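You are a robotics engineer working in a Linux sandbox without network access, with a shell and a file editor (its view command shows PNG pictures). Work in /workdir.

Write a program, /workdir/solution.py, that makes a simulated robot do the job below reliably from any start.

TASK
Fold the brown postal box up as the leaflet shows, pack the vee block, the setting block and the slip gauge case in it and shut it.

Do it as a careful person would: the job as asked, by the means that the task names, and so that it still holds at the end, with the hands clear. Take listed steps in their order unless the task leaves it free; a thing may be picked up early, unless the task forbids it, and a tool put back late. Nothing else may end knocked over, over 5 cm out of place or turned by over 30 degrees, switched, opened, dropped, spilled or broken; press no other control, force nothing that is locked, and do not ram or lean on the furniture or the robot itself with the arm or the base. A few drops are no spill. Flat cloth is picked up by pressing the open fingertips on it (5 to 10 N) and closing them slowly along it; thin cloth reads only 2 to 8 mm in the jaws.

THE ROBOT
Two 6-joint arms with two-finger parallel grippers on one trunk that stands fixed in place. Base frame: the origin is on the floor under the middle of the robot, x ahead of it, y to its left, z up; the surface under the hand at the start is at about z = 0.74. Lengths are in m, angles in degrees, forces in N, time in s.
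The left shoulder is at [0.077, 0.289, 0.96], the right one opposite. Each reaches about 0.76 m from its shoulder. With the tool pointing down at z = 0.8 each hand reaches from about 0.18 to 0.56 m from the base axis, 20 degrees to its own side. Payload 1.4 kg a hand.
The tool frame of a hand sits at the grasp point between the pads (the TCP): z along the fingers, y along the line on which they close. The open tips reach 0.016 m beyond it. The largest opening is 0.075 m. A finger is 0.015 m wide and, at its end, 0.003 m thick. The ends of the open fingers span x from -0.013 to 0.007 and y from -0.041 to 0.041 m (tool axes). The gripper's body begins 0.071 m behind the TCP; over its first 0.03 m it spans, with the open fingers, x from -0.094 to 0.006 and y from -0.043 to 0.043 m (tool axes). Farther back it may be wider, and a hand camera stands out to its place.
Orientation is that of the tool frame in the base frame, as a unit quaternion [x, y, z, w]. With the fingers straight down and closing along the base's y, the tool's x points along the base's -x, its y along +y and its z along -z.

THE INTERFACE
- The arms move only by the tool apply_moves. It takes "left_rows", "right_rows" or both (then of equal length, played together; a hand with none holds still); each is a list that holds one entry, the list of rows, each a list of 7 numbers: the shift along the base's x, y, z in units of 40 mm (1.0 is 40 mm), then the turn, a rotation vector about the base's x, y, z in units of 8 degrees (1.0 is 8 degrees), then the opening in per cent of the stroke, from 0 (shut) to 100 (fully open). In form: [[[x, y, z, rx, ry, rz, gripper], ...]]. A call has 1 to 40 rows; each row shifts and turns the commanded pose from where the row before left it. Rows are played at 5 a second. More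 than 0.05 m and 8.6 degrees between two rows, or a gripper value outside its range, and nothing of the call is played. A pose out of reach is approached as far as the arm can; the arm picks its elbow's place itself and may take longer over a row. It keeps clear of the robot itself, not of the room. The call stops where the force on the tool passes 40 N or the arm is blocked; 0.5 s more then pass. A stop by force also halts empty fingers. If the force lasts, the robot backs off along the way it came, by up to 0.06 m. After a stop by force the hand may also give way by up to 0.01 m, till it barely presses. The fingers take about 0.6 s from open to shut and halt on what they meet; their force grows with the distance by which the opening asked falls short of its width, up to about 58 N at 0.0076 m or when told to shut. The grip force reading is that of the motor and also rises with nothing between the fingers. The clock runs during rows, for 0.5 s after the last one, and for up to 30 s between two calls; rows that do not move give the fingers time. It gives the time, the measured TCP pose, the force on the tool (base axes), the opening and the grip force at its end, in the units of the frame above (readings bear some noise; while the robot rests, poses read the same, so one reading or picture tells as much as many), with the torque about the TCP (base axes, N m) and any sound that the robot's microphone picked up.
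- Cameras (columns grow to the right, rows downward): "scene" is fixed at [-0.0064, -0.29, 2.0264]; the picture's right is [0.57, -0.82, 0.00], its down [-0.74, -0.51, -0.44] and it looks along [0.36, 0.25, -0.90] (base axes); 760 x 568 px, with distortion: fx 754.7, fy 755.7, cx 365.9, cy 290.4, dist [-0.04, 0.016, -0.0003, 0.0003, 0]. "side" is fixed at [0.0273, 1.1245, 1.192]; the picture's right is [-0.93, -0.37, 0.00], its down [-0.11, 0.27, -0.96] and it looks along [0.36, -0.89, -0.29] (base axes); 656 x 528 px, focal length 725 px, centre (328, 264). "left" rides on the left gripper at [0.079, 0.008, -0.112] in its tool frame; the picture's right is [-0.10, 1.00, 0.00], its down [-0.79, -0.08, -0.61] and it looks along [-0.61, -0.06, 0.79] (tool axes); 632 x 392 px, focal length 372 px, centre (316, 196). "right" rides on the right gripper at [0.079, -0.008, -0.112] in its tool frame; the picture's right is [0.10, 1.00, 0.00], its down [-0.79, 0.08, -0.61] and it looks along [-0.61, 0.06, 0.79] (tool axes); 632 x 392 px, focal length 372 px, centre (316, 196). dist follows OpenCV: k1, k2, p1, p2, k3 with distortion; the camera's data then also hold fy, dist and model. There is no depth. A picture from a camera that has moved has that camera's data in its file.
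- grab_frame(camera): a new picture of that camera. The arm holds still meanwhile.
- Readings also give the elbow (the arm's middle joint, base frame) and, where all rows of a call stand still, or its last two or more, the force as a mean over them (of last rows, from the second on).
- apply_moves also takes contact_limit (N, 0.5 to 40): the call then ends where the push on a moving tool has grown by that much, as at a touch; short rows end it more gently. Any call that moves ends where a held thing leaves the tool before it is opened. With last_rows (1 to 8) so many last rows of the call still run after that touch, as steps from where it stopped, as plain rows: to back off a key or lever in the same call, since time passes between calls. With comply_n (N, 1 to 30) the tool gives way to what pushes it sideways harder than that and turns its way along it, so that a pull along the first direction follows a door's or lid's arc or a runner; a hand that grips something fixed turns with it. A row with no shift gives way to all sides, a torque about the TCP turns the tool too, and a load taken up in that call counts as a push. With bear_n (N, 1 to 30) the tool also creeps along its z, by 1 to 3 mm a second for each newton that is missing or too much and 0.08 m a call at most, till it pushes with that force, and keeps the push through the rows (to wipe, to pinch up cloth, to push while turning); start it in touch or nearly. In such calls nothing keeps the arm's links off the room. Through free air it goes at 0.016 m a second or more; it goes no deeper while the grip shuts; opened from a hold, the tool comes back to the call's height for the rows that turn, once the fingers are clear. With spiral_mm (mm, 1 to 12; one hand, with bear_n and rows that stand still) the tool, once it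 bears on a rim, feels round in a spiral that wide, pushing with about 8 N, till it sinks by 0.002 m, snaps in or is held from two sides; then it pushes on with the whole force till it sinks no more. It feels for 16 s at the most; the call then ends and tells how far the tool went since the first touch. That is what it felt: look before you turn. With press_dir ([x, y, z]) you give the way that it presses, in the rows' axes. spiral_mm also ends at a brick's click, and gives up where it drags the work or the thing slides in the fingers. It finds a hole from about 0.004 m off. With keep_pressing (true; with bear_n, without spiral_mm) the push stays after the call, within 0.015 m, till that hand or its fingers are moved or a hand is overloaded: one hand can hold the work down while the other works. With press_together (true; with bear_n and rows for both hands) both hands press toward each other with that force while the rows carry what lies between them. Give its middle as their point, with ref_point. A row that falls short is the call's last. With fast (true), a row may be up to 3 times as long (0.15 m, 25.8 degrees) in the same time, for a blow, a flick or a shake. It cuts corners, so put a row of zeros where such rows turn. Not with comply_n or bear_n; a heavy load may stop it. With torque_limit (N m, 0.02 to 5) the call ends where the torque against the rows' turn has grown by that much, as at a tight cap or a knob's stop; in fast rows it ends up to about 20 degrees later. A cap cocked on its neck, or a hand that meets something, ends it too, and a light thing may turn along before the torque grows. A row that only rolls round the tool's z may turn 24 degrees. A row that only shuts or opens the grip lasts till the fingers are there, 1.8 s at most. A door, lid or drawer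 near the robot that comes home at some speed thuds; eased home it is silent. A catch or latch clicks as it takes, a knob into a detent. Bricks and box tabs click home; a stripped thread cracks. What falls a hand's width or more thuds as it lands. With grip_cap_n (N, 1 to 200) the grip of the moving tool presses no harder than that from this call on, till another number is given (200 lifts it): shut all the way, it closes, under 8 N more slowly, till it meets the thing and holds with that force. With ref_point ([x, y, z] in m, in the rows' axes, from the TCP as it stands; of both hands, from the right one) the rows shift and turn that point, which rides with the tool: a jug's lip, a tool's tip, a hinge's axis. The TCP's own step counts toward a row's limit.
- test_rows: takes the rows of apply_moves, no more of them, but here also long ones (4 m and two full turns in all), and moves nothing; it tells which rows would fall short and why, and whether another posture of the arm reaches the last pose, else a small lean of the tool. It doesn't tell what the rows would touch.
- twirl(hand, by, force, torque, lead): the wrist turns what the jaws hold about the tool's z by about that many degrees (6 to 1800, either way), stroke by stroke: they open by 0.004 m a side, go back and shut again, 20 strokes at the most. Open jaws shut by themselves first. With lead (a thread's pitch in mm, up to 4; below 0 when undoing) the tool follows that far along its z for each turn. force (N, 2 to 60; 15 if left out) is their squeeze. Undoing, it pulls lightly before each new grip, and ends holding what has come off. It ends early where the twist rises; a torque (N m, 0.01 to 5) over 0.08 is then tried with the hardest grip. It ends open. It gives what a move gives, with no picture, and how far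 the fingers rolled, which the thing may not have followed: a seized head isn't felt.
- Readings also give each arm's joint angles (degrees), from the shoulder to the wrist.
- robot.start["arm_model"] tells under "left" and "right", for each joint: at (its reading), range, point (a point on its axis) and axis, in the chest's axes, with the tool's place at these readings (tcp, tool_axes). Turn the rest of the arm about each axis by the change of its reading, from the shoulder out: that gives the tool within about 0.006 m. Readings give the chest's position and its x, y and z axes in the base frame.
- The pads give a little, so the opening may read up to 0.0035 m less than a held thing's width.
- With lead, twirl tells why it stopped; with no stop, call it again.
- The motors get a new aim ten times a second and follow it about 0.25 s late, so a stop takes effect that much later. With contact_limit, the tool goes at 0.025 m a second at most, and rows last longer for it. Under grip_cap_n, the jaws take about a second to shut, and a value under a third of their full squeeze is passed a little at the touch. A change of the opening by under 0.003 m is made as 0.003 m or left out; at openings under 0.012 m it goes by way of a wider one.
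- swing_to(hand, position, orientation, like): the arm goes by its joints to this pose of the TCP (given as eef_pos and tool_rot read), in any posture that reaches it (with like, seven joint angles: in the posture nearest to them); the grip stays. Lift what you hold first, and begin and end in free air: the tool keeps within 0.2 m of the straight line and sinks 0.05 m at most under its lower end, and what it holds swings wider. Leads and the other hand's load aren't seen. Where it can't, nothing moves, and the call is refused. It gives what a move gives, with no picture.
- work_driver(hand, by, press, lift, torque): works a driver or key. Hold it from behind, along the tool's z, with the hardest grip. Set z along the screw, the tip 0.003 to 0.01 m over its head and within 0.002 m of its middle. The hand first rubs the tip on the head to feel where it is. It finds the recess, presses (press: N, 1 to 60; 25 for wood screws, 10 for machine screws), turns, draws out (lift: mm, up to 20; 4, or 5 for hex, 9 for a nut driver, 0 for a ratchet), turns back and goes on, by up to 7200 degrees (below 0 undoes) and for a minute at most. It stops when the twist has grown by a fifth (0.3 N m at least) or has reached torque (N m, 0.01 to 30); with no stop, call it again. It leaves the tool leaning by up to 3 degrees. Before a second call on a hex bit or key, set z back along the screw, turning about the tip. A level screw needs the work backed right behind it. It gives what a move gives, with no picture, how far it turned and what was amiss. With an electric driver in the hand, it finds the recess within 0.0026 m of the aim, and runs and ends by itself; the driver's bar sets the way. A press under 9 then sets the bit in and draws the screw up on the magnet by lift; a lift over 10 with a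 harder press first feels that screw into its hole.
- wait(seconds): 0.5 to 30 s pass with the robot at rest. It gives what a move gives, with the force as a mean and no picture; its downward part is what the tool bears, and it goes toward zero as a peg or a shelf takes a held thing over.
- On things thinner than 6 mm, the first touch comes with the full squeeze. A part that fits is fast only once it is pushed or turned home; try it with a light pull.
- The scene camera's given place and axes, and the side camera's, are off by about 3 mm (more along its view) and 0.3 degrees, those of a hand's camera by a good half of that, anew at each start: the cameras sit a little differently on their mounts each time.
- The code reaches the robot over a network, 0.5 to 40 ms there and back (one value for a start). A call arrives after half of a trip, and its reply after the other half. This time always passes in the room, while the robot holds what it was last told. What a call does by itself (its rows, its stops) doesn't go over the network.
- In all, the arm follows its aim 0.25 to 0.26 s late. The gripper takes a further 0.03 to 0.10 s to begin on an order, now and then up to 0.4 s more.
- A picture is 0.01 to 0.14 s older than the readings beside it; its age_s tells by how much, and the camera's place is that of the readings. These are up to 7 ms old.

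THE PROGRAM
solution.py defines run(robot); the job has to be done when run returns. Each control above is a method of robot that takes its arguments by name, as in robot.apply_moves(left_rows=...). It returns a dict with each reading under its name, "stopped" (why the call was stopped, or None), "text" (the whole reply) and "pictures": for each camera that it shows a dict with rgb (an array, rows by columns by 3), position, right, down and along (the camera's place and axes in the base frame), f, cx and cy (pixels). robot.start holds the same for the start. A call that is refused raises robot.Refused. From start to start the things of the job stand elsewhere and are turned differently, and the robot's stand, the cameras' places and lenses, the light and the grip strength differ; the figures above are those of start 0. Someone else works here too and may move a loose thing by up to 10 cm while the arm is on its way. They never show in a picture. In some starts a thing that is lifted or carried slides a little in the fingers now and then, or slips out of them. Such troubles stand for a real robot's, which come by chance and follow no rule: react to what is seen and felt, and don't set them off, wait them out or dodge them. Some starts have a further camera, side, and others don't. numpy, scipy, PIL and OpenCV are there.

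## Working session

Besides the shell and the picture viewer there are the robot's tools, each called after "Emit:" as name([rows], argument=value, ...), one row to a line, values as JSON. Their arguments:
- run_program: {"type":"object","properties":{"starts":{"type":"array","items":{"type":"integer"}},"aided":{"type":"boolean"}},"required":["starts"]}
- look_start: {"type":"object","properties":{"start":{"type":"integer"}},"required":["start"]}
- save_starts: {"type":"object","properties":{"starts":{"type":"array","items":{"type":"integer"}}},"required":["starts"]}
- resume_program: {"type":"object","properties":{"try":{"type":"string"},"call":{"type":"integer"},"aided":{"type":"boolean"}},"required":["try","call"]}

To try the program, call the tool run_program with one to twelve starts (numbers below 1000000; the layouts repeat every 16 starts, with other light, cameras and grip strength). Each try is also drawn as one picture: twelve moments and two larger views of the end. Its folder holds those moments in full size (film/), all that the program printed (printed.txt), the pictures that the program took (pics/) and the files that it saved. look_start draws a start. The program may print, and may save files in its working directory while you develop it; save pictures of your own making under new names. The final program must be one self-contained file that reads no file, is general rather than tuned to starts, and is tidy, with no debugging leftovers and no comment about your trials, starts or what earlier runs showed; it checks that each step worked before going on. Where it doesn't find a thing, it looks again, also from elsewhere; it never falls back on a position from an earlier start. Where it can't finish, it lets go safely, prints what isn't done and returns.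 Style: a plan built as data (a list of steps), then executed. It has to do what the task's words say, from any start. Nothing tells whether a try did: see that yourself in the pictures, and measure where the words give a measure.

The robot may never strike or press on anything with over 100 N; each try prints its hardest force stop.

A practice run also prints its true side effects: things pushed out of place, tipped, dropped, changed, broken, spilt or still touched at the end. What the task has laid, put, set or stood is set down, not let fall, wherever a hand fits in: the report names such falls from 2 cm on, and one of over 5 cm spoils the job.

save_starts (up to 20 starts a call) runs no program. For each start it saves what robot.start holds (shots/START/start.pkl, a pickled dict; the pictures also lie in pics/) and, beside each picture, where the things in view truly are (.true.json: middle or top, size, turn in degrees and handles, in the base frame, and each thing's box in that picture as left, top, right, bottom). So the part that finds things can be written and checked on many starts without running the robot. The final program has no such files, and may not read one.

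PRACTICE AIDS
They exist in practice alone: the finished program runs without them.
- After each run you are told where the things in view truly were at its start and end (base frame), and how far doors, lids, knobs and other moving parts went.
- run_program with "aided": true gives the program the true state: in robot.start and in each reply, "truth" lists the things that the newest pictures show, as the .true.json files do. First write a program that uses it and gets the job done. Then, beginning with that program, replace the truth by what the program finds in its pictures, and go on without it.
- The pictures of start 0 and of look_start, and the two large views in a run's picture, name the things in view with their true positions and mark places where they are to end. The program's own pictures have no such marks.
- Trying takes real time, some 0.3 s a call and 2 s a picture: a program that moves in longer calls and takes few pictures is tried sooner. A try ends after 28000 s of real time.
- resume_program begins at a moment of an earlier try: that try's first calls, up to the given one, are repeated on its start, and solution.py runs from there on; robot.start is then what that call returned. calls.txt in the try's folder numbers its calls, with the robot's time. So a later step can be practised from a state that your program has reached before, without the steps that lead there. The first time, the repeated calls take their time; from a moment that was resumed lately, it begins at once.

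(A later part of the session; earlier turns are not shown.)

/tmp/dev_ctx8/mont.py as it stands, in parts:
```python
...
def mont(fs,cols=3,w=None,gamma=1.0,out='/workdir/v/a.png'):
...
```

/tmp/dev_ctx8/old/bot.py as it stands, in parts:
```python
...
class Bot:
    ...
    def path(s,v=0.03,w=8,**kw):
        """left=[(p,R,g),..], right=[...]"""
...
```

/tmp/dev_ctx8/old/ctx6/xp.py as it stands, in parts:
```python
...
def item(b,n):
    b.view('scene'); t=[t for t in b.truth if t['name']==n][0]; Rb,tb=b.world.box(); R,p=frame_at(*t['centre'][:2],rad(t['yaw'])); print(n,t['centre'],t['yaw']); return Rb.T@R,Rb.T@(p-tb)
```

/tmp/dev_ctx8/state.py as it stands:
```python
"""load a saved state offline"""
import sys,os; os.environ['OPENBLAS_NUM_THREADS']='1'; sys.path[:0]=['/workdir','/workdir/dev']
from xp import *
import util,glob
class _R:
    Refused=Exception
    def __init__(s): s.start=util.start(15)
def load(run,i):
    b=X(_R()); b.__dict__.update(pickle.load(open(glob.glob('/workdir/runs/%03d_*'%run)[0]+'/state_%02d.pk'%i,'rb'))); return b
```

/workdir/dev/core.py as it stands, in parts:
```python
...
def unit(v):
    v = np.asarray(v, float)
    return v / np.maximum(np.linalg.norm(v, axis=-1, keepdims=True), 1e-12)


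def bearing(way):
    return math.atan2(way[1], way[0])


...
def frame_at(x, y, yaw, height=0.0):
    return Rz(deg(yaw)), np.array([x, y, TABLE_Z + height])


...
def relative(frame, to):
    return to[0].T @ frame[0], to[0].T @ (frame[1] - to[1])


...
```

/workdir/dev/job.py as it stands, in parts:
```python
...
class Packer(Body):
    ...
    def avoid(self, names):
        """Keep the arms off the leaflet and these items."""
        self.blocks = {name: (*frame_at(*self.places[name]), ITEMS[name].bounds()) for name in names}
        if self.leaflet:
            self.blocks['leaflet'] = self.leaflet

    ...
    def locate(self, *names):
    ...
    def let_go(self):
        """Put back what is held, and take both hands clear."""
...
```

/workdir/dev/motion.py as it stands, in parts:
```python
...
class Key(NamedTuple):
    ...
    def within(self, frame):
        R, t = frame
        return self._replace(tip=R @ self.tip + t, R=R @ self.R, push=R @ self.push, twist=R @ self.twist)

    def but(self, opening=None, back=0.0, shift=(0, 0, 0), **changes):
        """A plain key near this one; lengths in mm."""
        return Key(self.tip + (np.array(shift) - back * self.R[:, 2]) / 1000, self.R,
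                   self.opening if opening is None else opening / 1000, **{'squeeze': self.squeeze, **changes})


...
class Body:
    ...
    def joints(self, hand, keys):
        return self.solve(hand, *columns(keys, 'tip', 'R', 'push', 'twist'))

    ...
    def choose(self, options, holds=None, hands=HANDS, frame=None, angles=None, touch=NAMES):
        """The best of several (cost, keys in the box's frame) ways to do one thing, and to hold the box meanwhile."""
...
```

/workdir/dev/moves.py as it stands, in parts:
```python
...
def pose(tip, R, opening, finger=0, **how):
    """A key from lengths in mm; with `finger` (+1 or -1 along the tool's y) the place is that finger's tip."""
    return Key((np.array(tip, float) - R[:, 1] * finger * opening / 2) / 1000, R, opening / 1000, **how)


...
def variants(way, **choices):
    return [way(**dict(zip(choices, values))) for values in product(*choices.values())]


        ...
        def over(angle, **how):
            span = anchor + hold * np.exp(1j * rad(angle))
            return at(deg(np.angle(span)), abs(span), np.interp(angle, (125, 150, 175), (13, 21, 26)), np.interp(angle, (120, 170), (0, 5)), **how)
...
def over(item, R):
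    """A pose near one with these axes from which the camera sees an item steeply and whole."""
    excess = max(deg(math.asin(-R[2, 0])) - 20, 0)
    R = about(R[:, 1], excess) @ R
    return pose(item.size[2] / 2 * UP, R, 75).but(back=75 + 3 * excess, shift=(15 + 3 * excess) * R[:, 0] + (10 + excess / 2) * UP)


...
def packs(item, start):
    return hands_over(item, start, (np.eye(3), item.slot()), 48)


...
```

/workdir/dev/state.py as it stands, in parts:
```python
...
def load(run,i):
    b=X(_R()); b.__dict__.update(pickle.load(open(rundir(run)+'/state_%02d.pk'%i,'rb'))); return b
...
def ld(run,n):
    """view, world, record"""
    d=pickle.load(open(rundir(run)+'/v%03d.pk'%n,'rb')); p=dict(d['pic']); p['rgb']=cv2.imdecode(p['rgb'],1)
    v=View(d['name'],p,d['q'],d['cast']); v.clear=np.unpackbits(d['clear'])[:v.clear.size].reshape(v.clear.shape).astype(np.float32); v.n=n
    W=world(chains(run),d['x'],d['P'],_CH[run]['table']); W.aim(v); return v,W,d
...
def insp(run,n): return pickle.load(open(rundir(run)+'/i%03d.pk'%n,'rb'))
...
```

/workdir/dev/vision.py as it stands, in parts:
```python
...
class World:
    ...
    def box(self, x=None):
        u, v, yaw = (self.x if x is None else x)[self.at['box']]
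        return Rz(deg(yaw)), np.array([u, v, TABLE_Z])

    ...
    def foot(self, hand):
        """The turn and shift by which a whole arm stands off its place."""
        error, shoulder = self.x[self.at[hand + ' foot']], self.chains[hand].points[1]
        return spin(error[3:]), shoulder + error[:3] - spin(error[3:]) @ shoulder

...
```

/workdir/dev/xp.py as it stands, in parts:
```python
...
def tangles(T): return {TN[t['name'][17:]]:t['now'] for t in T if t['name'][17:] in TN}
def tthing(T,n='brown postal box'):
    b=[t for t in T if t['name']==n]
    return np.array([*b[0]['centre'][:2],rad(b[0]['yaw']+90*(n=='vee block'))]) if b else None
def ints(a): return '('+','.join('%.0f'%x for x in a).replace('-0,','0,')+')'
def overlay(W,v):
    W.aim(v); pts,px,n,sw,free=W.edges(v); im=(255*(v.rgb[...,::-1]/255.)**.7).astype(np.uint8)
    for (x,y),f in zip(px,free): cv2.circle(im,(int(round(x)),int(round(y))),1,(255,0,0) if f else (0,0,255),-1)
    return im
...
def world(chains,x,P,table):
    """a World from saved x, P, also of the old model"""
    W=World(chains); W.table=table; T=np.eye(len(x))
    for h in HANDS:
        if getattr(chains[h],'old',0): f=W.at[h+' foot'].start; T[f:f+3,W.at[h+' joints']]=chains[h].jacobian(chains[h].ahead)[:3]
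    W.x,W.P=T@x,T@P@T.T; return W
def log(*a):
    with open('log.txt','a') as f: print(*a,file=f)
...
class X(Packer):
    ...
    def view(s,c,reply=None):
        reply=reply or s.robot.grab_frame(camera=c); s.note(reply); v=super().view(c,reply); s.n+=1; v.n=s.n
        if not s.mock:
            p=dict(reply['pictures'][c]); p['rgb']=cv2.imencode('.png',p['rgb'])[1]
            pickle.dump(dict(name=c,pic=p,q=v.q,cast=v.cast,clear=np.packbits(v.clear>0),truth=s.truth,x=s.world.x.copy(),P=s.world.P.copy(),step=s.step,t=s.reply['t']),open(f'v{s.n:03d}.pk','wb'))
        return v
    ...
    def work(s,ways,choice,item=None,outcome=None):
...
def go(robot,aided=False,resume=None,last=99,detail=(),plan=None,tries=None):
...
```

View /workdir/v/a.png

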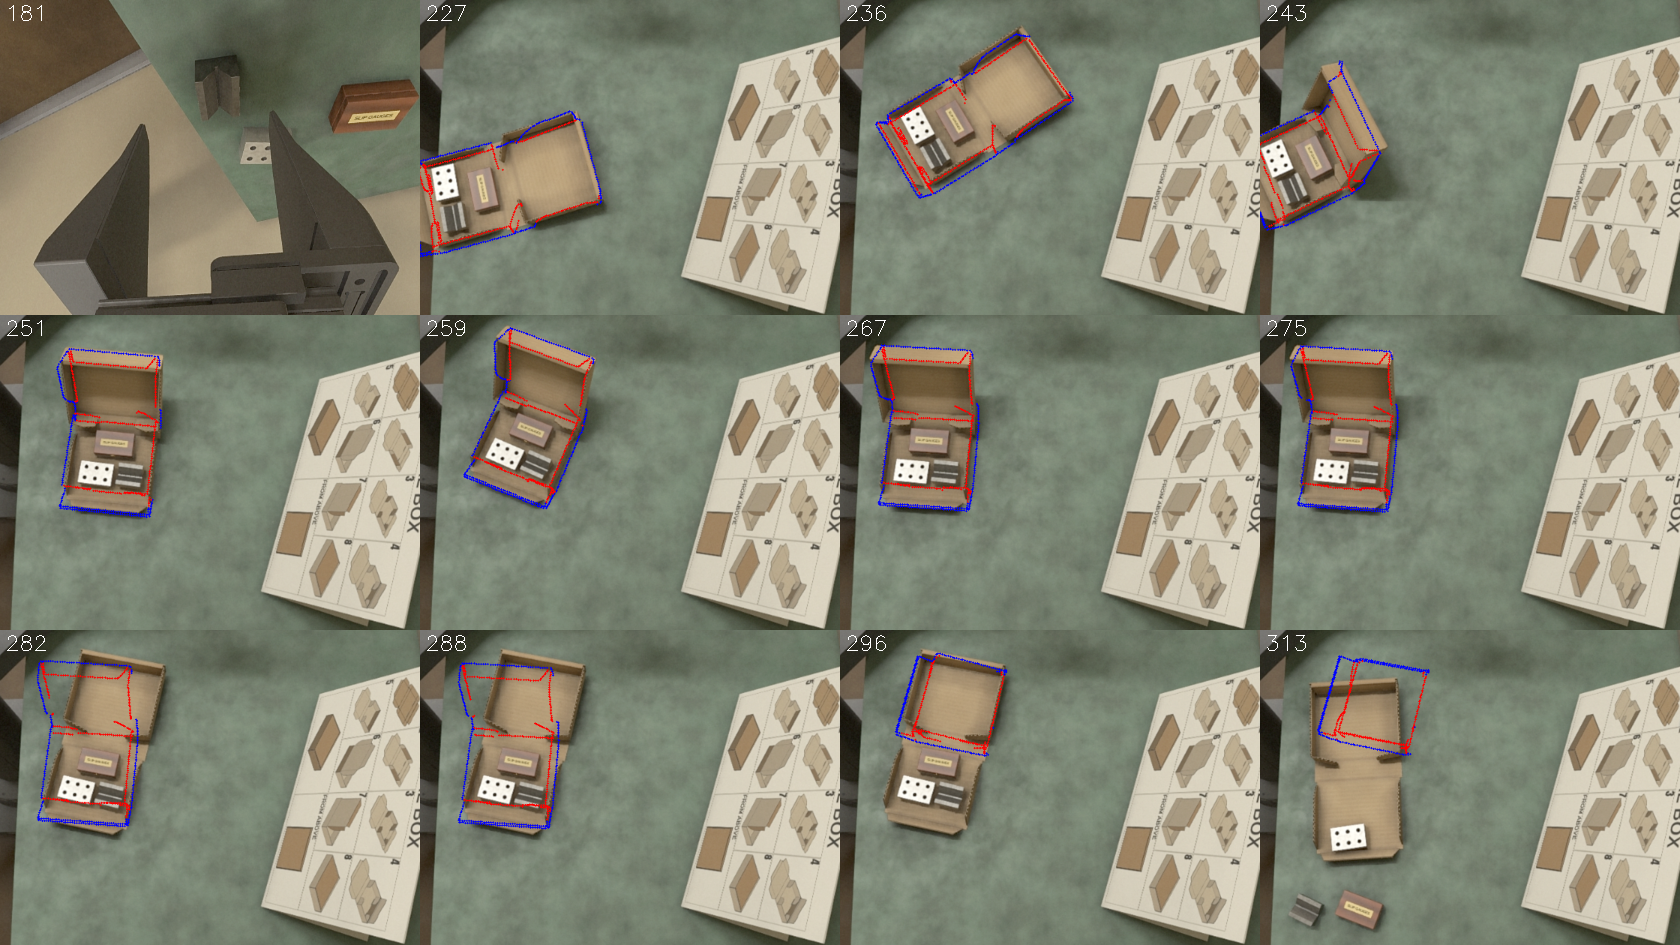

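```bash
cd /workdir && sed -n 549,578p runs/148_start26/calls.txt | tr '\n' ';' | sed 's/ s apply_moves//g'; cat > /tmp/t1.py <<'E'
import sys,time; sys.path.insert(0,'dev')
from state import *
ims=[]
run=(148,26)
for n in (180,182,191,200):
    v,W,d=ld(run,n); print(n,v.name,tthing(d['truth'])*[1000,1000,57.3],tthing(d['truth'],'vee block')*[1000,1000,57.3],{k:round(a) for k,a in tangles(d['truth']).items()})
    if n>180: I=insp(run,n); W.x[:17]=I['est']; print(I['views'],I['est'][:3]*[1000,1000,57.3],deg(I['est'][3:]))
    im=overlay(W,v)[100:568,0:624]
    im=cv2.resize(im,(420,315)); cv2.putText(im,str(n),(5,20),0,.7,(255,255,255)); ims.append(im)
mont(ims,4)
b=load(run,25); v,W,d=ld(run,181); b.world.x=d['x']; b.failures=10; name='vee block'
b.places[name]=np.r_[tthing(d['truth'],name),0]; b.avoid(set(ITEMS)-{name})
o=packs(ITEMS[name],relative(frame_at(*b.places[name]),b.world.box()))
for h in HANDS: c=b.choose(o,touch=(),hands=[h]); print(c)
c=b.choose(o,touch=(),hands=['left'])
K=[k.within(b.world.box()) for k in o[c.index][1]]
q,m=b.joints('left',K)
for k,a,mm in zip(K,q,m): print(k.tip*1000,deg(a),round(mm))
E
python3 /tmp/t1.py; grep -n "^def measure_box" -B22 -A32 dev/finding.py
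```

```text
549 1249.8 s grab_frame;550 1249.8 s grab_frame;551 1254.4;552 1254.4 s grab_frame;553 1255.8;554 1257.9;555 1258.8;556 1259.8;557 1262.5;558 1264.0;559 1264.9;560 1265.8;561 1266.7;562 1269.2;563 1270.2;564 1272.9;565 1273.9;566 1274.8;567 1277.1;568 1279.8;569 1283.2;570 1283.2 s grab_frame;571 1283.2 s grab_frame;572 1283.3 s grab_frame;573 1285.3 s grab_frame;574 1285.3 s grab_frame;575 1285.4 s grab_frame;576 1290.8 s grab_frame;577 1291.5 s grab_frame;578 1295.7;180 scene [364.  62. -57.] [ 453. -114.  -65.] {'front ear-': 90, 'side-': 90, 'front': 89, 'top': 91, 'inner': 88, 'back ear-': 84, 'back': 31, 'front ear+': 90, 'side+': 89, 'wing-': 95, 'back ear+': 82, 'lid': 0, 'flap': 59, 'wing+': 92}
182 scene [361.  78. -59.] [485.  41. -14.] {'front ear-': 90, 'side-': 90, 'front': 89, 'top': 91, 'inner': 88, 'back ear-': 84, 'back': 30, 'front ear+': 90, 'side+': 89, 'wing-': 95, 'back ear+': 82, 'lid': 0, 'flap': 59, 'wing+': 92}
[182, 183, 184, 185, 186, 187] [376.   92.8 -63.7] [ 53.   89.8  89.9  23.9  -0.   58.8  90.5  90.   89.9  90.8  93.5  87.8  93.4 -53.9]
191 scene [496.  84. 148.] [370.  57. 208.] {'front ear-': 90, 'side-': 90, 'front': 89, 'top': 90, 'inner': 88, 'back ear-': 83, 'back': 3, 'front ear+': 90, 'side+': 89, 'wing-': 95, 'back ear+': 63, 'lid': 1, 'flap': 59, 'wing+': 92}
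[191, 192, 193, 194, 195, 196] [407.1 -54.3 -35.7] [ 53.2  89.8  89.8  21.9  -0.1  62.6  92.4  89.9  90.1  90.   93.6  88.1  92.8 -37.5]
200 scene [497.  84. 147.] [ 417. -100.  145.] {'front ear-': 90, 'side-': 90, 'front': 89, 'top': 90, 'inner': 88, 'back ear-': 83, 'back': 6, 'front ear+': 90, 'side+': 89, 'wing-': 95, 'back ear+': 66, 'lid': 0, 'flap': 59, 'wing+': 92}
[200, 201, 202, 203, 204, 205] [407.6 -54.7 -35.4] [ 52.5  89.7  89.8  21.9  -0.1  63.1  94.8  89.5  90.7  89.7  60.6  87.9  92.3 -36.9]
Choice(merit=np.float64(106.24193538499463), room=np.float64(13.648090478533573), hand='left', index=np.int64(44), hold=[], why='fingers')
Choice(merit=np.float64(106.84001776189491), room=np.float64(13.647312769877926), hand='right', index=np.int64(106), hold=[], why='fingers')
[420.  -43.1 850.8] [ 43.1  43.5  69.9  46.3  82.  -17.7] 40
[ 454.7 -117.6  775. ] [ 45.2  58.5  62.8  28.6  79.6 -14.2] 38
[ 454.7 -117.6  747. ] [ 45.3  61.2  64.3  24.4  79.6 -14.1] 41
[ 454.7 -117.6  747. ] [ 45.3  61.2  64.3  24.4  79.6 -14.1] 41
[ 454.7 -117.6  795. ] [ 45.2  55.9  60.5  30.6  79.4 -14.2] 35
[ 460.3 -101.4  795. ] [46.2 52.8 66.6 26.4 93.1  9.5] 45
[465.2 -84.6 795. ] [ 47.   53.9  64.   32.5 106.1  33.6] 42
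[498.6  36.5 795. ] [33.4 41.3 87.9 18.3 99.9 21.2] 66
[498.6  36.5 750. ] [33.5 48.  91.3 13.  99.5 21.3] 64
[498.6  36.5 750. ] [33.5 47.3 90.9 12.  99.6 21.3] 64
[498.6  36.5 830. ] [33.4 39.  85.4 25.8 99.6 21.2] 60
144-        self.nearness = lru_cache(200)(self.nearness)
145-
146-    def nearness(self, slab):
147-        """Which pixels a panel covers, and one over its distance there."""
148-        corners = np.frombuffer(slab).reshape(-1, 3)
149-        hull = np.insert(self.view.outline(corners)[:, 0] / 16, 2, 1, 1)
150-        covered = np.flatnonzero((np.float32(np.cross(hull, np.roll(hull, -1, 0))) @ self.pixels).min(0) > 0)
151-        normal, depths = corners[1] - corners[0], (corners - self.view.t) @ self.view.R[:, 2]
152-        slant = normal / (normal @ (corners.mean(0) - self.view.t) + 1e-15)
153-        return covered, np.clip(slant @ self.rays[:, covered], 1 / depths.max(), 1 / depths.min())
154-
155-    def __call__(self, panels):
156-        nearest, which = np.zeros(len(self.card)), np.zeros(len(self.card), int)
157-        for i, corners in enumerate(panels, 1):
158-            covered, near = self.nearness(corners.tobytes())
159-            ahead = near > nearest[covered]
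160-            nearest[covered[ahead]], which[covered[ahead]] = near[ahead], i
161-        level = np.bincount(which, self.card * self.light) / (np.bincount(which, self.card) + 1e-9)
162-        uneven = 0.8 * ramp(np.abs(self.light - level[which]), 0.12, 0.4)
163-        return (self.evidence - self.card * uneven) @ (which > 0)
164-
165-
166:def measure_box(views, table, before, after, lost):
167-    """The box's (x, y, yaw, creases) that best explain the views, after work that was to take it from one state to another."""
168-    likenesses, changed = [Likeness(view, table) for view in views], after != before
169-    changed[:3] = False
170-
171-    def score(state):
172-        state = settled(state)
173-        panels = slabs(state[:3], dict(zip(CREASES, deg(state[3:]))))
174-        surprise = np.sqrt(np.abs(deg(state - after))[3:] / 5 + 0.2) @ np.where(changed, 1, 4)[3:]
175-        sunk = max(TABLE_Z - 0.002 - min(corners[:, 2].min() for corners in panels), 0)
176-        overbent = np.maximum(np.abs(deg(state[3:]) - 27) - 77, 0).sum()
177-        return sum(likeness(panels) for likeness in likenesses) - 10 * (surprise + overbent) - 30000 * sunk
178-
179-    def polish(state, free, halvings):
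180-        free = np.flatnonzero(free)
181-        state = state.copy()
182-
183-        def part(values):
184-            state[free] = values
185-            return score(state)
186-        top, state[free] = climb(part, state[free], np.r_[0.008, 0.008, 0.06, [0.2] * len(CREASES)][free], halvings)
187-        return top, state
188-
189-    def best(states, free, halvings):
190-        return max((polish(state, free, halvings) for state in states), key=lambda top: top[0])[1]
191-
192-    place = np.arange(len(after)) < 3
193-    guesses = np.unique(np.linspace(before, after, 3), axis=0)
194-    if lost:
195-        jumps = np.pad(list(product(*[np.arange(-0.12, 0.13, 0.06)] * 2, rad(np.arange(-60, 61, 20)))), ((0, 0), (0, len(CREASES))))
196-        guesses = sorted((guess + jump for guess in guesses[::2] for jump in jumps), key=score)[-8:]
197-    state = best(guesses, place, 2)
198-    state = best([np.where(place, state, guess) for guess in np.linspace(after, before, 5)], changed, 1)
```

View /workdir/v/a.png

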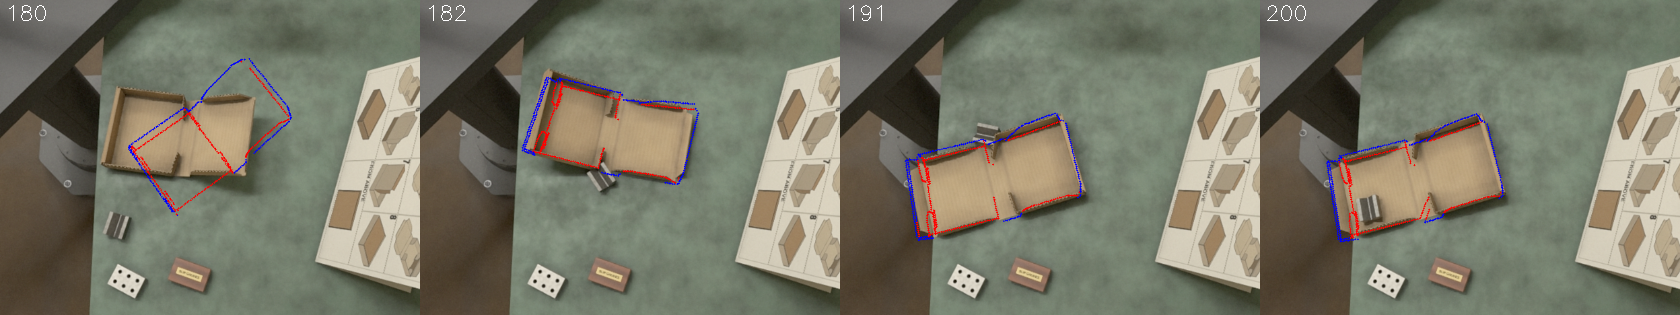

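```bash
cd /workdir && sed -n 198,205p dev/finding.py; sed -n 128,144p dev/finding.py; sed -n 82,135p dev/model.py; grep -n "def doubt" -A8 dev/vision.py; grep -n "    def fit(" -A22 dev/vision.py; grep -n "def misfit" -A14 dev/vision.py; cat > /tmp/t1.py <<'E'
import sys,time; sys.path.insert(0,'dev')
from state import *
run=(148,26)
for n in range(171,181):
    v,W,d=ld(run,n); print(n,v.name,tthing(d['truth'])*[1000,1000,57.3],[t['centre'][2] for t in d['truth'] if t['name']=='brown postal box'],tthing(d['truth'],'vee block')*[1000,1000,57.3])
E
python3 /tmp/t1.py | grep scene
```

```text
    state = best([np.where(place, state, guess) for guess in np.linspace(after, before, 5)], changed, 1)
    state = best([state], place | changed, 3)
    for i in np.flatnonzero(~place):
        state = max([state] + [np.where(np.arange(len(state)) == i, angle, state) for angle in rad(np.arange(-45, 121, 15))], key=score)
    return settled(best([state], place | changed | (np.abs(state - after) > 0.1), 2))

class Likeness:
    """How well a state of the box explains a view: card within its outline, and each panel evenly lit."""

    def __init__(self, view, table):
        step = max(2, round(view.f[0] / (view.t[2] - TABLE_Z) / 600))
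        near = cv2.dilate(np.uint8(view.card * view.clear > 0.5), np.ones((16 * step,) * 2)) * view.clear
        pixels = np.argwhere(near[::step, ::step])[:, ::-1] * step
        pixels = np.minimum(pixels + np.random.default_rng(0).integers(step, size=pixels.shape), view.size - 1)
        pixels = np.vstack([view.size // 2, pixels])
        self.view, at = view, tuple(pixels.T[::-1])
        self.card, self.light = view.card[at], view.light[at]
        self.evidence = (self.card - view.table[at]) * (inside(table, view.on_table(pixels)) > 0.005)
        keep = (np.abs(self.evidence) > 0.2) | (np.arange(len(pixels)) == 0)
        self.card, self.light, self.evidence = self.card[keep], self.light[keep], self.evidence[keep]
        self.pixels, self.rays = np.float32(np.c_[pixels, np.ones(len(pixels))][keep].T), np.float32(view.rays(pixels[keep]).T)
        self.nearness = lru_cache(200)(self.nearness)


@lru_cache(4096)
def bend(name, angle):
    middle, way = HINGES[name]
    turn = about(way, angle)
    return turn, middle - turn @ middle


def panel_frame(name, angles):
    """A panel's turn and shift from the flat blank, in the box's frame."""
    if name == 'base':
        return np.eye(3), np.zeros(3)
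    (R, t), (turn, shift) = panel_frame(PANELS[name][0], angles), bend(name, angles.get(name, 0.0))
    return R @ turn, R @ shift + t


def fold(angles):
    return {name: panel_frame(name, angles) for name in NAMES}


def carries(crease, name):
    while name is not None and name != crease:
        name = PANELS[name][0]
    return name is not None


def edge_samples(step=0.004):
    """Points along all edges: place, direction, panel, and the crease they lie on (0 for a cut edge)."""
    rows = []
    for i, name in enumerate(NAMES):
        loops = [PANELS[name][2]] + (SLOTS if name == 'base' else [])
        for loop in map(on_blank, loops):
            for a, b in zip(loop, np.roll(loop, -1, 0)):
                length = np.linalg.norm(b - a)
                if length < 0.0038:
                    continue
                n = max(1, round(length / step))
                for p in a + (b - a) * ((np.arange(n) + 0.5) / n)[:, None]:
                    on = 0
                    for k, other in enumerate(NAMES[1:], 1):
                        if name in (other, PANELS[other][0]):
                            c, d = on_blank(PANELS[other][1])
                            s = np.clip((p - c) @ (d - c) / ((d - c) @ (d - c)), 0, 1)
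                            if np.linalg.norm(c + s * (d - c) - p) < 0.0006:
                                on = k
                    if on in (0, i):
                        rows.append((p, (b - a) / length, i, on))
    return [np.array(column) for column in zip(*rows)]


EDGE_POINT, EDGE_WAY, EDGE_PANEL, EDGE_CREASE = edge_samples()
CARRIES = np.array([[carries(crease, name) for crease in CREASES] for name in NAMES])
HULLS = [cv2.convexHull(on_blank(PANELS[name][2])[:, :2].astype(np.float32))[:, 0].astype(float) for name in NAMES]
121:    def doubt(self, state, shift, bend):
122-        """Take the box's (x, y, yaw, creases) as known only this well; panels that lie flat or are locked are known better."""
123-        state = settled(state)
124-        bend = np.where((np.abs(state[3:]) < rad(4)) | (state[3:] == rad(90)), 0.3, bend)
125-        self.reset(slice(0, len(state)), state, np.r_[shift, shift, 7 * shift, rad(bend)])
126-
127-    def slacken(self, hand, waiting):
128-        """An arm sags differently in each new posture, but at its lookout as it did there before."""
129-        slack, usual = self.at[hand + ' slack'], self.at[hand + ' lookout']
252:    def fit(self, views, tolerance=0.3):
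253-        """Pull the model's edges onto the pictures', and learn from it if the two then agree."""
254-        for view in views:
255-            self.reset(self.at[view.name + ' play'], 0, PLAY)
256-        x0, prior = self.x.copy(), np.linalg.inv(self.P)
257-        for width in (2.5, 2.5, 2, 1.5, 1.1, 0.75, 0.5, 0.3, 0.15, 0, 0):
258-            H, offset, reach, found = map(np.concatenate, zip(*[self.compare(view, width) for view in views]))
259-            step, information = robust_step(H[found], offset[found], 0.38 * reach[found], prior, x0 - self.x)
260-            self.x += step
261-        agreed = self.misfit(views) < tolerance
262-        self.x, P = (self.x, np.linalg.inv(information)) if agreed else (x0, self.P)
263-        self.P = (P + P.T) / 2
264-        for view in views:
265-            self.aim(view)
266-        return agreed
267-
268-    def misfit(self, views):
269-        """The share of the box in the pictures that is not where the model has it."""
270-        panels, explained, card = slabs(self.x[self.at['box']], self.angles()), 500, 500
271-        for view in views:
272-            self.aim(view)
273-            pixels = np.stack(np.meshgrid(*[np.arange(2, end, 4) for end in view.size]), -1)
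274-            top = np.uint8(inside(self.table, view.on_table(pixels)) > 0.015).reshape(pixels.shape[:2])
268:    def misfit(self, views):
269-        """The share of the box in the pictures that is not where the model has it."""
270-        panels, explained, card = slabs(self.x[self.at['box']], self.angles()), 500, 500
271-        for view in views:
272-            self.aim(view)
273-            pixels = np.stack(np.meshgrid(*[np.arange(2, end, 4) for end in view.size]), -1)
274-            top = np.uint8(inside(self.table, view.on_table(pixels)) > 0.015).reshape(pixels.shape[:2])
275-            evidence = (view.card - view.table) * view.clear * cv2.resize(top, view.card.shape[::-1])
276-            explained, card = explained + view.total(evidence, panels), card + evidence[evidence > 0].sum()
277-        return 1 - explained / card
278-
279-
280-def edge_offsets(view, pixels, normal, reach, free):
281-    """Along each normal, where card gives way to the table (at free edges) or to card of another shade."""
282-    far = int(np.ceil(reach.max(initial=3))) + 4
171 scene [460.  67. -13.] [0.741] [719. -63. -84.]
173 scene [460.  67. -13.] [0.741] [686.  14. -47.]
174 scene [460.  67. -13.] [0.741] [686.  14. -47.]
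176 scene [364.  62. -57.] [0.741] [658. -13. -49.]
177 scene [364.  62. -57.] [0.741] [658. -13. -49.]
179 scene [364.  62. -57.] [0.741] [ 453. -114.  -65.]
180 scene [364.  62. -57.] [0.741] [ 453. -114.  -65.]
```

```bash
cd /workdir; sed -n 1,20p dev/shape.py; cat > solution.py <<'E'
import sys; sys.path[:0]=['/workdir/dev','/workdir']
from xp import *
def drags(item,start,shift,bear,N,near=8):
    """frame: base axes at the item"""
    pull=0.42*(N+item.weight)*unit(shift)-N*UP
    def way(heading,lean,roll):
        R=Rz(bear+heading)@Ry(-lean)@Rz(roll)@DOWN
        on=pose(-near*Rz(bear)[:,0]+(item.size[2]+3)*UP,R,0)
        return 0.1*lean,[k.within(start) for k in (over(item,R),on.but(shift=25*UP),on.but(shift=8*UP,note='settle'),on.but(shift=-2*UP,pace=.3),on.but(push=-N*UP),on.but(push=pull),
            on.but(shift=shift,push=pull,pace=.6,pause=2),on.but(shift=shift,push=-N*UP),on.but(shift=shift),on.but(shift=shift+45*UP))]
    return variants(way,heading=range(-16,17,8),lean=(10,30,45,55,62),roll=range(0,360,90))
def run(robot):
    b=go(robot,last=0); b.step='drag'; b.detail=('drag',)
    for name,hand,d,N in (('vee block','right',(-50,-50,0),8),('slip gauge case','right',(30,-80,0),8),('setting block','right',(20,-50,0),8),('vee block','left',(-20,-50,0),8)):
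        b.locate(name); b.avoid(set(ITEMS)-{name})
        ways=lambda:drags(ITEMS[name],relative(frame_at(*b.places[name][:2],0),b.world.box()),np.array(d,float),deg(bearing(b.places[name][:2]-b.arms[hand].chain.foot[:2])),N)
        c=b.choose(ways(),touch=(),hands=[hand]); was=tthing(b.truth,name)
        try: b.work(ways,c,name)
        except Trouble as e: log(e); b.let_go()
        b.view('scene'); log(name,d,(tthing(b.truth,name)-was)*[1000,1000,57.3]); b.detail=()
E
```

```text
from vision import *

# Balls that stand for the hand, in mm: tool x, y, z and radius. A finger's y is counted out from its pad.
FINGER_BALLS = np.array([
    [4, 1.4, 14.5, 1.6], [-3.5, 1.4, 14.5, 1.6], [3, 2.5, 3, 3], [-12, 2.5, 3, 3], [2, 4, -11, 4.5], [-20, 4, -11, 4.5],
    [-1, 7, -26, 7.5], [-16, 7, -26, 7.5], [-31, 7, -28, 7.5], [-4, 13, -46, 12], [-26, 13, -46, 12],
    [-48, 11, -44, 11], [-68, 12, -51, 10], [-86, 12, -55, 10], [-6, 16, -62, 13], [-82, 16, -62, 13]]) / 1000
HAND_BALLS = np.array([
    [-44, 0, -90, 33], [-44, 0, -115, 33], [-44, 0, -140, 35], [-44, 0, -166, 40],
    [-18, 30, -72, 19], [-18, -30, -72, 19], [-70, 30, -72, 19], [-70, -30, -72, 19], [-14, 0, -72, 19],
    [-74, 0, -72, 19], [0, 0, -114, 10], [20, 0, -114, 10], [40, 0, -114, 11], [60, 0, -114, 12],
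    [83, 0, -117, 24]]) / 1000
LINK_RADII = np.array([40, 45, 40, 55, 42, 36, 36, 36, 36, 40, 40]) / 1000
RADII = np.r_[FINGER_BALLS[:, 3], FINGER_BALLS[:, 3], HAND_BALLS[:, 3], LINK_RADII]
HAND_COUNT = len(RADII) - len(LINK_RADII)
BALL_DEPTH = np.r_[TIP - FINGER_BALLS[:, 2], TIP - FINGER_BALLS[:, 2], np.ones(len(HAND_BALLS) + len(LINK_RADII))]
COARSE = (RADII > 0.005) | (BALL_DEPTH < 0.002)
CHEST = np.array([[-0.15, -0.42, 0.75], [0.17, 0.42, 0.825]])
```

Emit:
run_program(starts=[26], aided=true)

```text
start 26: the program ran to its end; ended at 109 s after 68 calls; force stops 0; side effects: none; picture: runs/149_start26/film.png
truly, at the start (base frame, m): brown postal box middle [0.454, 0.24, 0.741], turned -18.0 degrees; vee block middle [0.722, 0.026, 0.752], turned 140.0 degrees; brown postal box inside top [0.455, 0.242, 0.743], turned -18.0 degrees; setting block middle [0.466, -0.09, 0.75], turned 66.0 degrees; slip gauge case middle [0.558, 0.012, 0.751], turned 5.0 degrees; brown postal box left front ear middle [0.33, 0.184, 0.741], turned to 0.0 degrees (shut 90.0, open 0.0); brown postal box left side middle [0.358, 0.271, 0.741], turned to 0.0 degrees (shut 90.0, open 0.0); brown postal box front wall middle [0.426, 0.154, 0.741], turned to -0.0 degrees (shut 90.0, open 0.0); brown postal box wall top middle [0.419, 0.132, 0.741], turned to 0.0 degrees (shut 90.0, open 0.0); brown postal box inner wall middle [0.412, 0.112, 0.741], turned to 0.0 degrees (shut 90.0, open 0.0); brown postal box left back ear middle [0.387, 0.357, 0.741], turned to 0.0 degrees (shut 90.0, open 0.0); brown postal box back wall middle [0.482, 0.326, 0.741], turned to -0.0 degrees (shut 90.0, open 0.0); brown postal box right front ear middle [0.521, 0.122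, 0.741], turned to 0.0 degrees (shut 90.0, open 0.0); brown postal box right side middle [0.55, 0.209, 0.741], turned to 0.0 degrees (shut 90.0, open 0.0); brown postal box left lid wing middle [0.423, 0.438, 0.741], turned to 0.0 degrees (shut 90.0, open 0.0); brown postal box right back ear middle [0.577, 0.295, 0.741], turned to 0.0 degrees (shut 90.0, open 0.0)
truly, at the end (base frame, m): brown postal box middle [0.454, 0.24, 0.741], turned -18.0 degrees; vee block middle [0.644, -0.066, 0.752], turned 146.0 degrees; brown postal box inside top [0.455, 0.242, 0.743], turned -18.0 degrees; setting block middle [0.469, -0.104, 0.75], turned 73.0 degrees; slip gauge case middle [0.579, -0.093, 0.751], turned -6.0 degrees; brown postal box left back ear middle [0.387, 0.357, 0.741], turned to 0.0 degrees (shut 90.0, open 0.0); brown postal box left lid wing middle [0.423, 0.438, 0.741], turned to 0.0 degrees (shut 90.0, open 0.0); brown postal box left side middle [0.358, 0.271, 0.741], turned to 0.0 degrees (shut 90.0, open 0.0); brown postal box back wall middle [0.482, 0.326, 0.741], turned to -0.0 degrees (shut 90.0, open 0.0); brown postal box lid middle [0.509, 0.408, 0.741], turned to 0.0 degrees (shut 90.0, open 0.0); brown postal box left front ear middle [0.33, 0.184, 0.741], turned to 0.0 degrees (shut 90.0, open 0.0); brown postal box lid flap middle [0.534, 0.485, 0.741], turned to 0.0 degrees (shut 90.0, open 0.0); brown postal box front wall middle [0.426, 0.154, 0.741], turned to -0.0 degrees (shut 90.0, open 0.0); brown postal box wall top middle [0.419, 0.132, 0.741], turned to 0.0 degrees (shut 90.0, open 0.0); brown postal box right back ear middle [0.577, 0.295, 0.741], turned to 0.0 degrees (shut 90.0, open 0.0); brown postal box right lid wing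 middle [0.596, 0.382, 0.741], turned to 0.0 degrees (shut 90.0, open 0.0)
truly, parts that move: brown postal box left front ear turns from 90 (shut) to 0 (open) degrees: 0 at the start, 0 to 0 on the way, 0 at the end; brown postal box left side turns from 90 (shut) to 0 (open) degrees: 0 at the start, 0 to 0 on the way, 0 at the end; brown postal box front wall turns from 90 (shut) to 0 (open) degrees: -0 at the start, -0 to -0 on the way, -0 at the end; brown postal box wall top turns from 90 (shut) to 0 (open) degrees: 0 at the start, 0 to 0 on the way, 0 at the end; brown postal box inner wall turns from 90 (shut) to 0 (open) degrees: 0 at the start, 0 to 0 on the way, 0 at the end; brown postal box left back ear turns from 90 (shut) to 0 (open) degrees: 0 at the start, 0 to 0 on the way, 0 at the end; brown postal box back wall turns from 90 (shut) to 0 (open) degrees: -0 at the start, -0 to -0 on the way, -0 at the end; brown postal box right front ear turns from 90 (shut) to 0 (open) degrees: 0 at the start, 0 to 0 on the way, 0 at the end
left: []
```

```bash
cd /workdir && tail -n +4 runs/149_start26/log.txt | cut -c1-150
```

```text
  run.<lambda> right vee block room 16 merit 110 (joints) #93 (454,241,-18)
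    sight v16 corr (0,10,3)
   (304,-172,66) r d(2,-2,1) F(0,0,-0) g75/0 a(0,0,-0) box(0,-1,0) 
   (314,-116,53) r d(0,-1,-2) F(-1,-1,0) g17/0 a(0,0,-0) box(0,-1,0) 
   (314,-116,36) r d(-1,-3,-7) F(-1,-1,1) g0/13 a(-1,1,-0) box(0,-1,0) 
   (314,-116,26) r d(1,0,2) F(0,0,0) g0/13 a(0,0,-0) box(0,-1,0) 
   (314,-116,28) r d(-2,-1,-8) F(-1,-1,-6) g0/13 a(0,1,-0) box(0,-1,0) 
   (314,-116,28) r d(1,-6,-10) F(-5,-7,-6) g0/13 a(0,1,-1) box(0,-1,0) 
   (283,-179,28) r d(-4,-8,-11) F(3,1,-10) g0/13 a(-2,2,-1) box(0,-1,0) 
   (283,-179,28) r d(-6,-4,-8) F(6,5,-10) g0/13 a(-1,2,-0) box(0,-1,0) 
   (283,-179,28) r d(-2,-1,3) F(6,6,-3) g0/12 a(0,0,0) box(0,-1,0) 
   (283,-179,73) r d(-1,1,2) F(1,1,-1) g0/12 a(0,-1,0) box(0,-1,0) 
vee block (-50, -50, 0) [-55. -49.  -1.]
  run.<lambda> right slip gauge case room 41 merit 113 (joints) #5 (454,241,-18)
slip gauge case (30, -80, 0) [ 30. -96.  -2.]
  run.<lambda> right setting block room 48 merit 115 (joints) #0 (454,241,-18)
setting block (20, -50, 0) [  3. -14.   7.]
  run.<lambda> left vee block room 21 merit 112 (slip gauge case) #31 (454,241,-18)
vee block (-20, -50, 0) [-23. -43.   7.]
```

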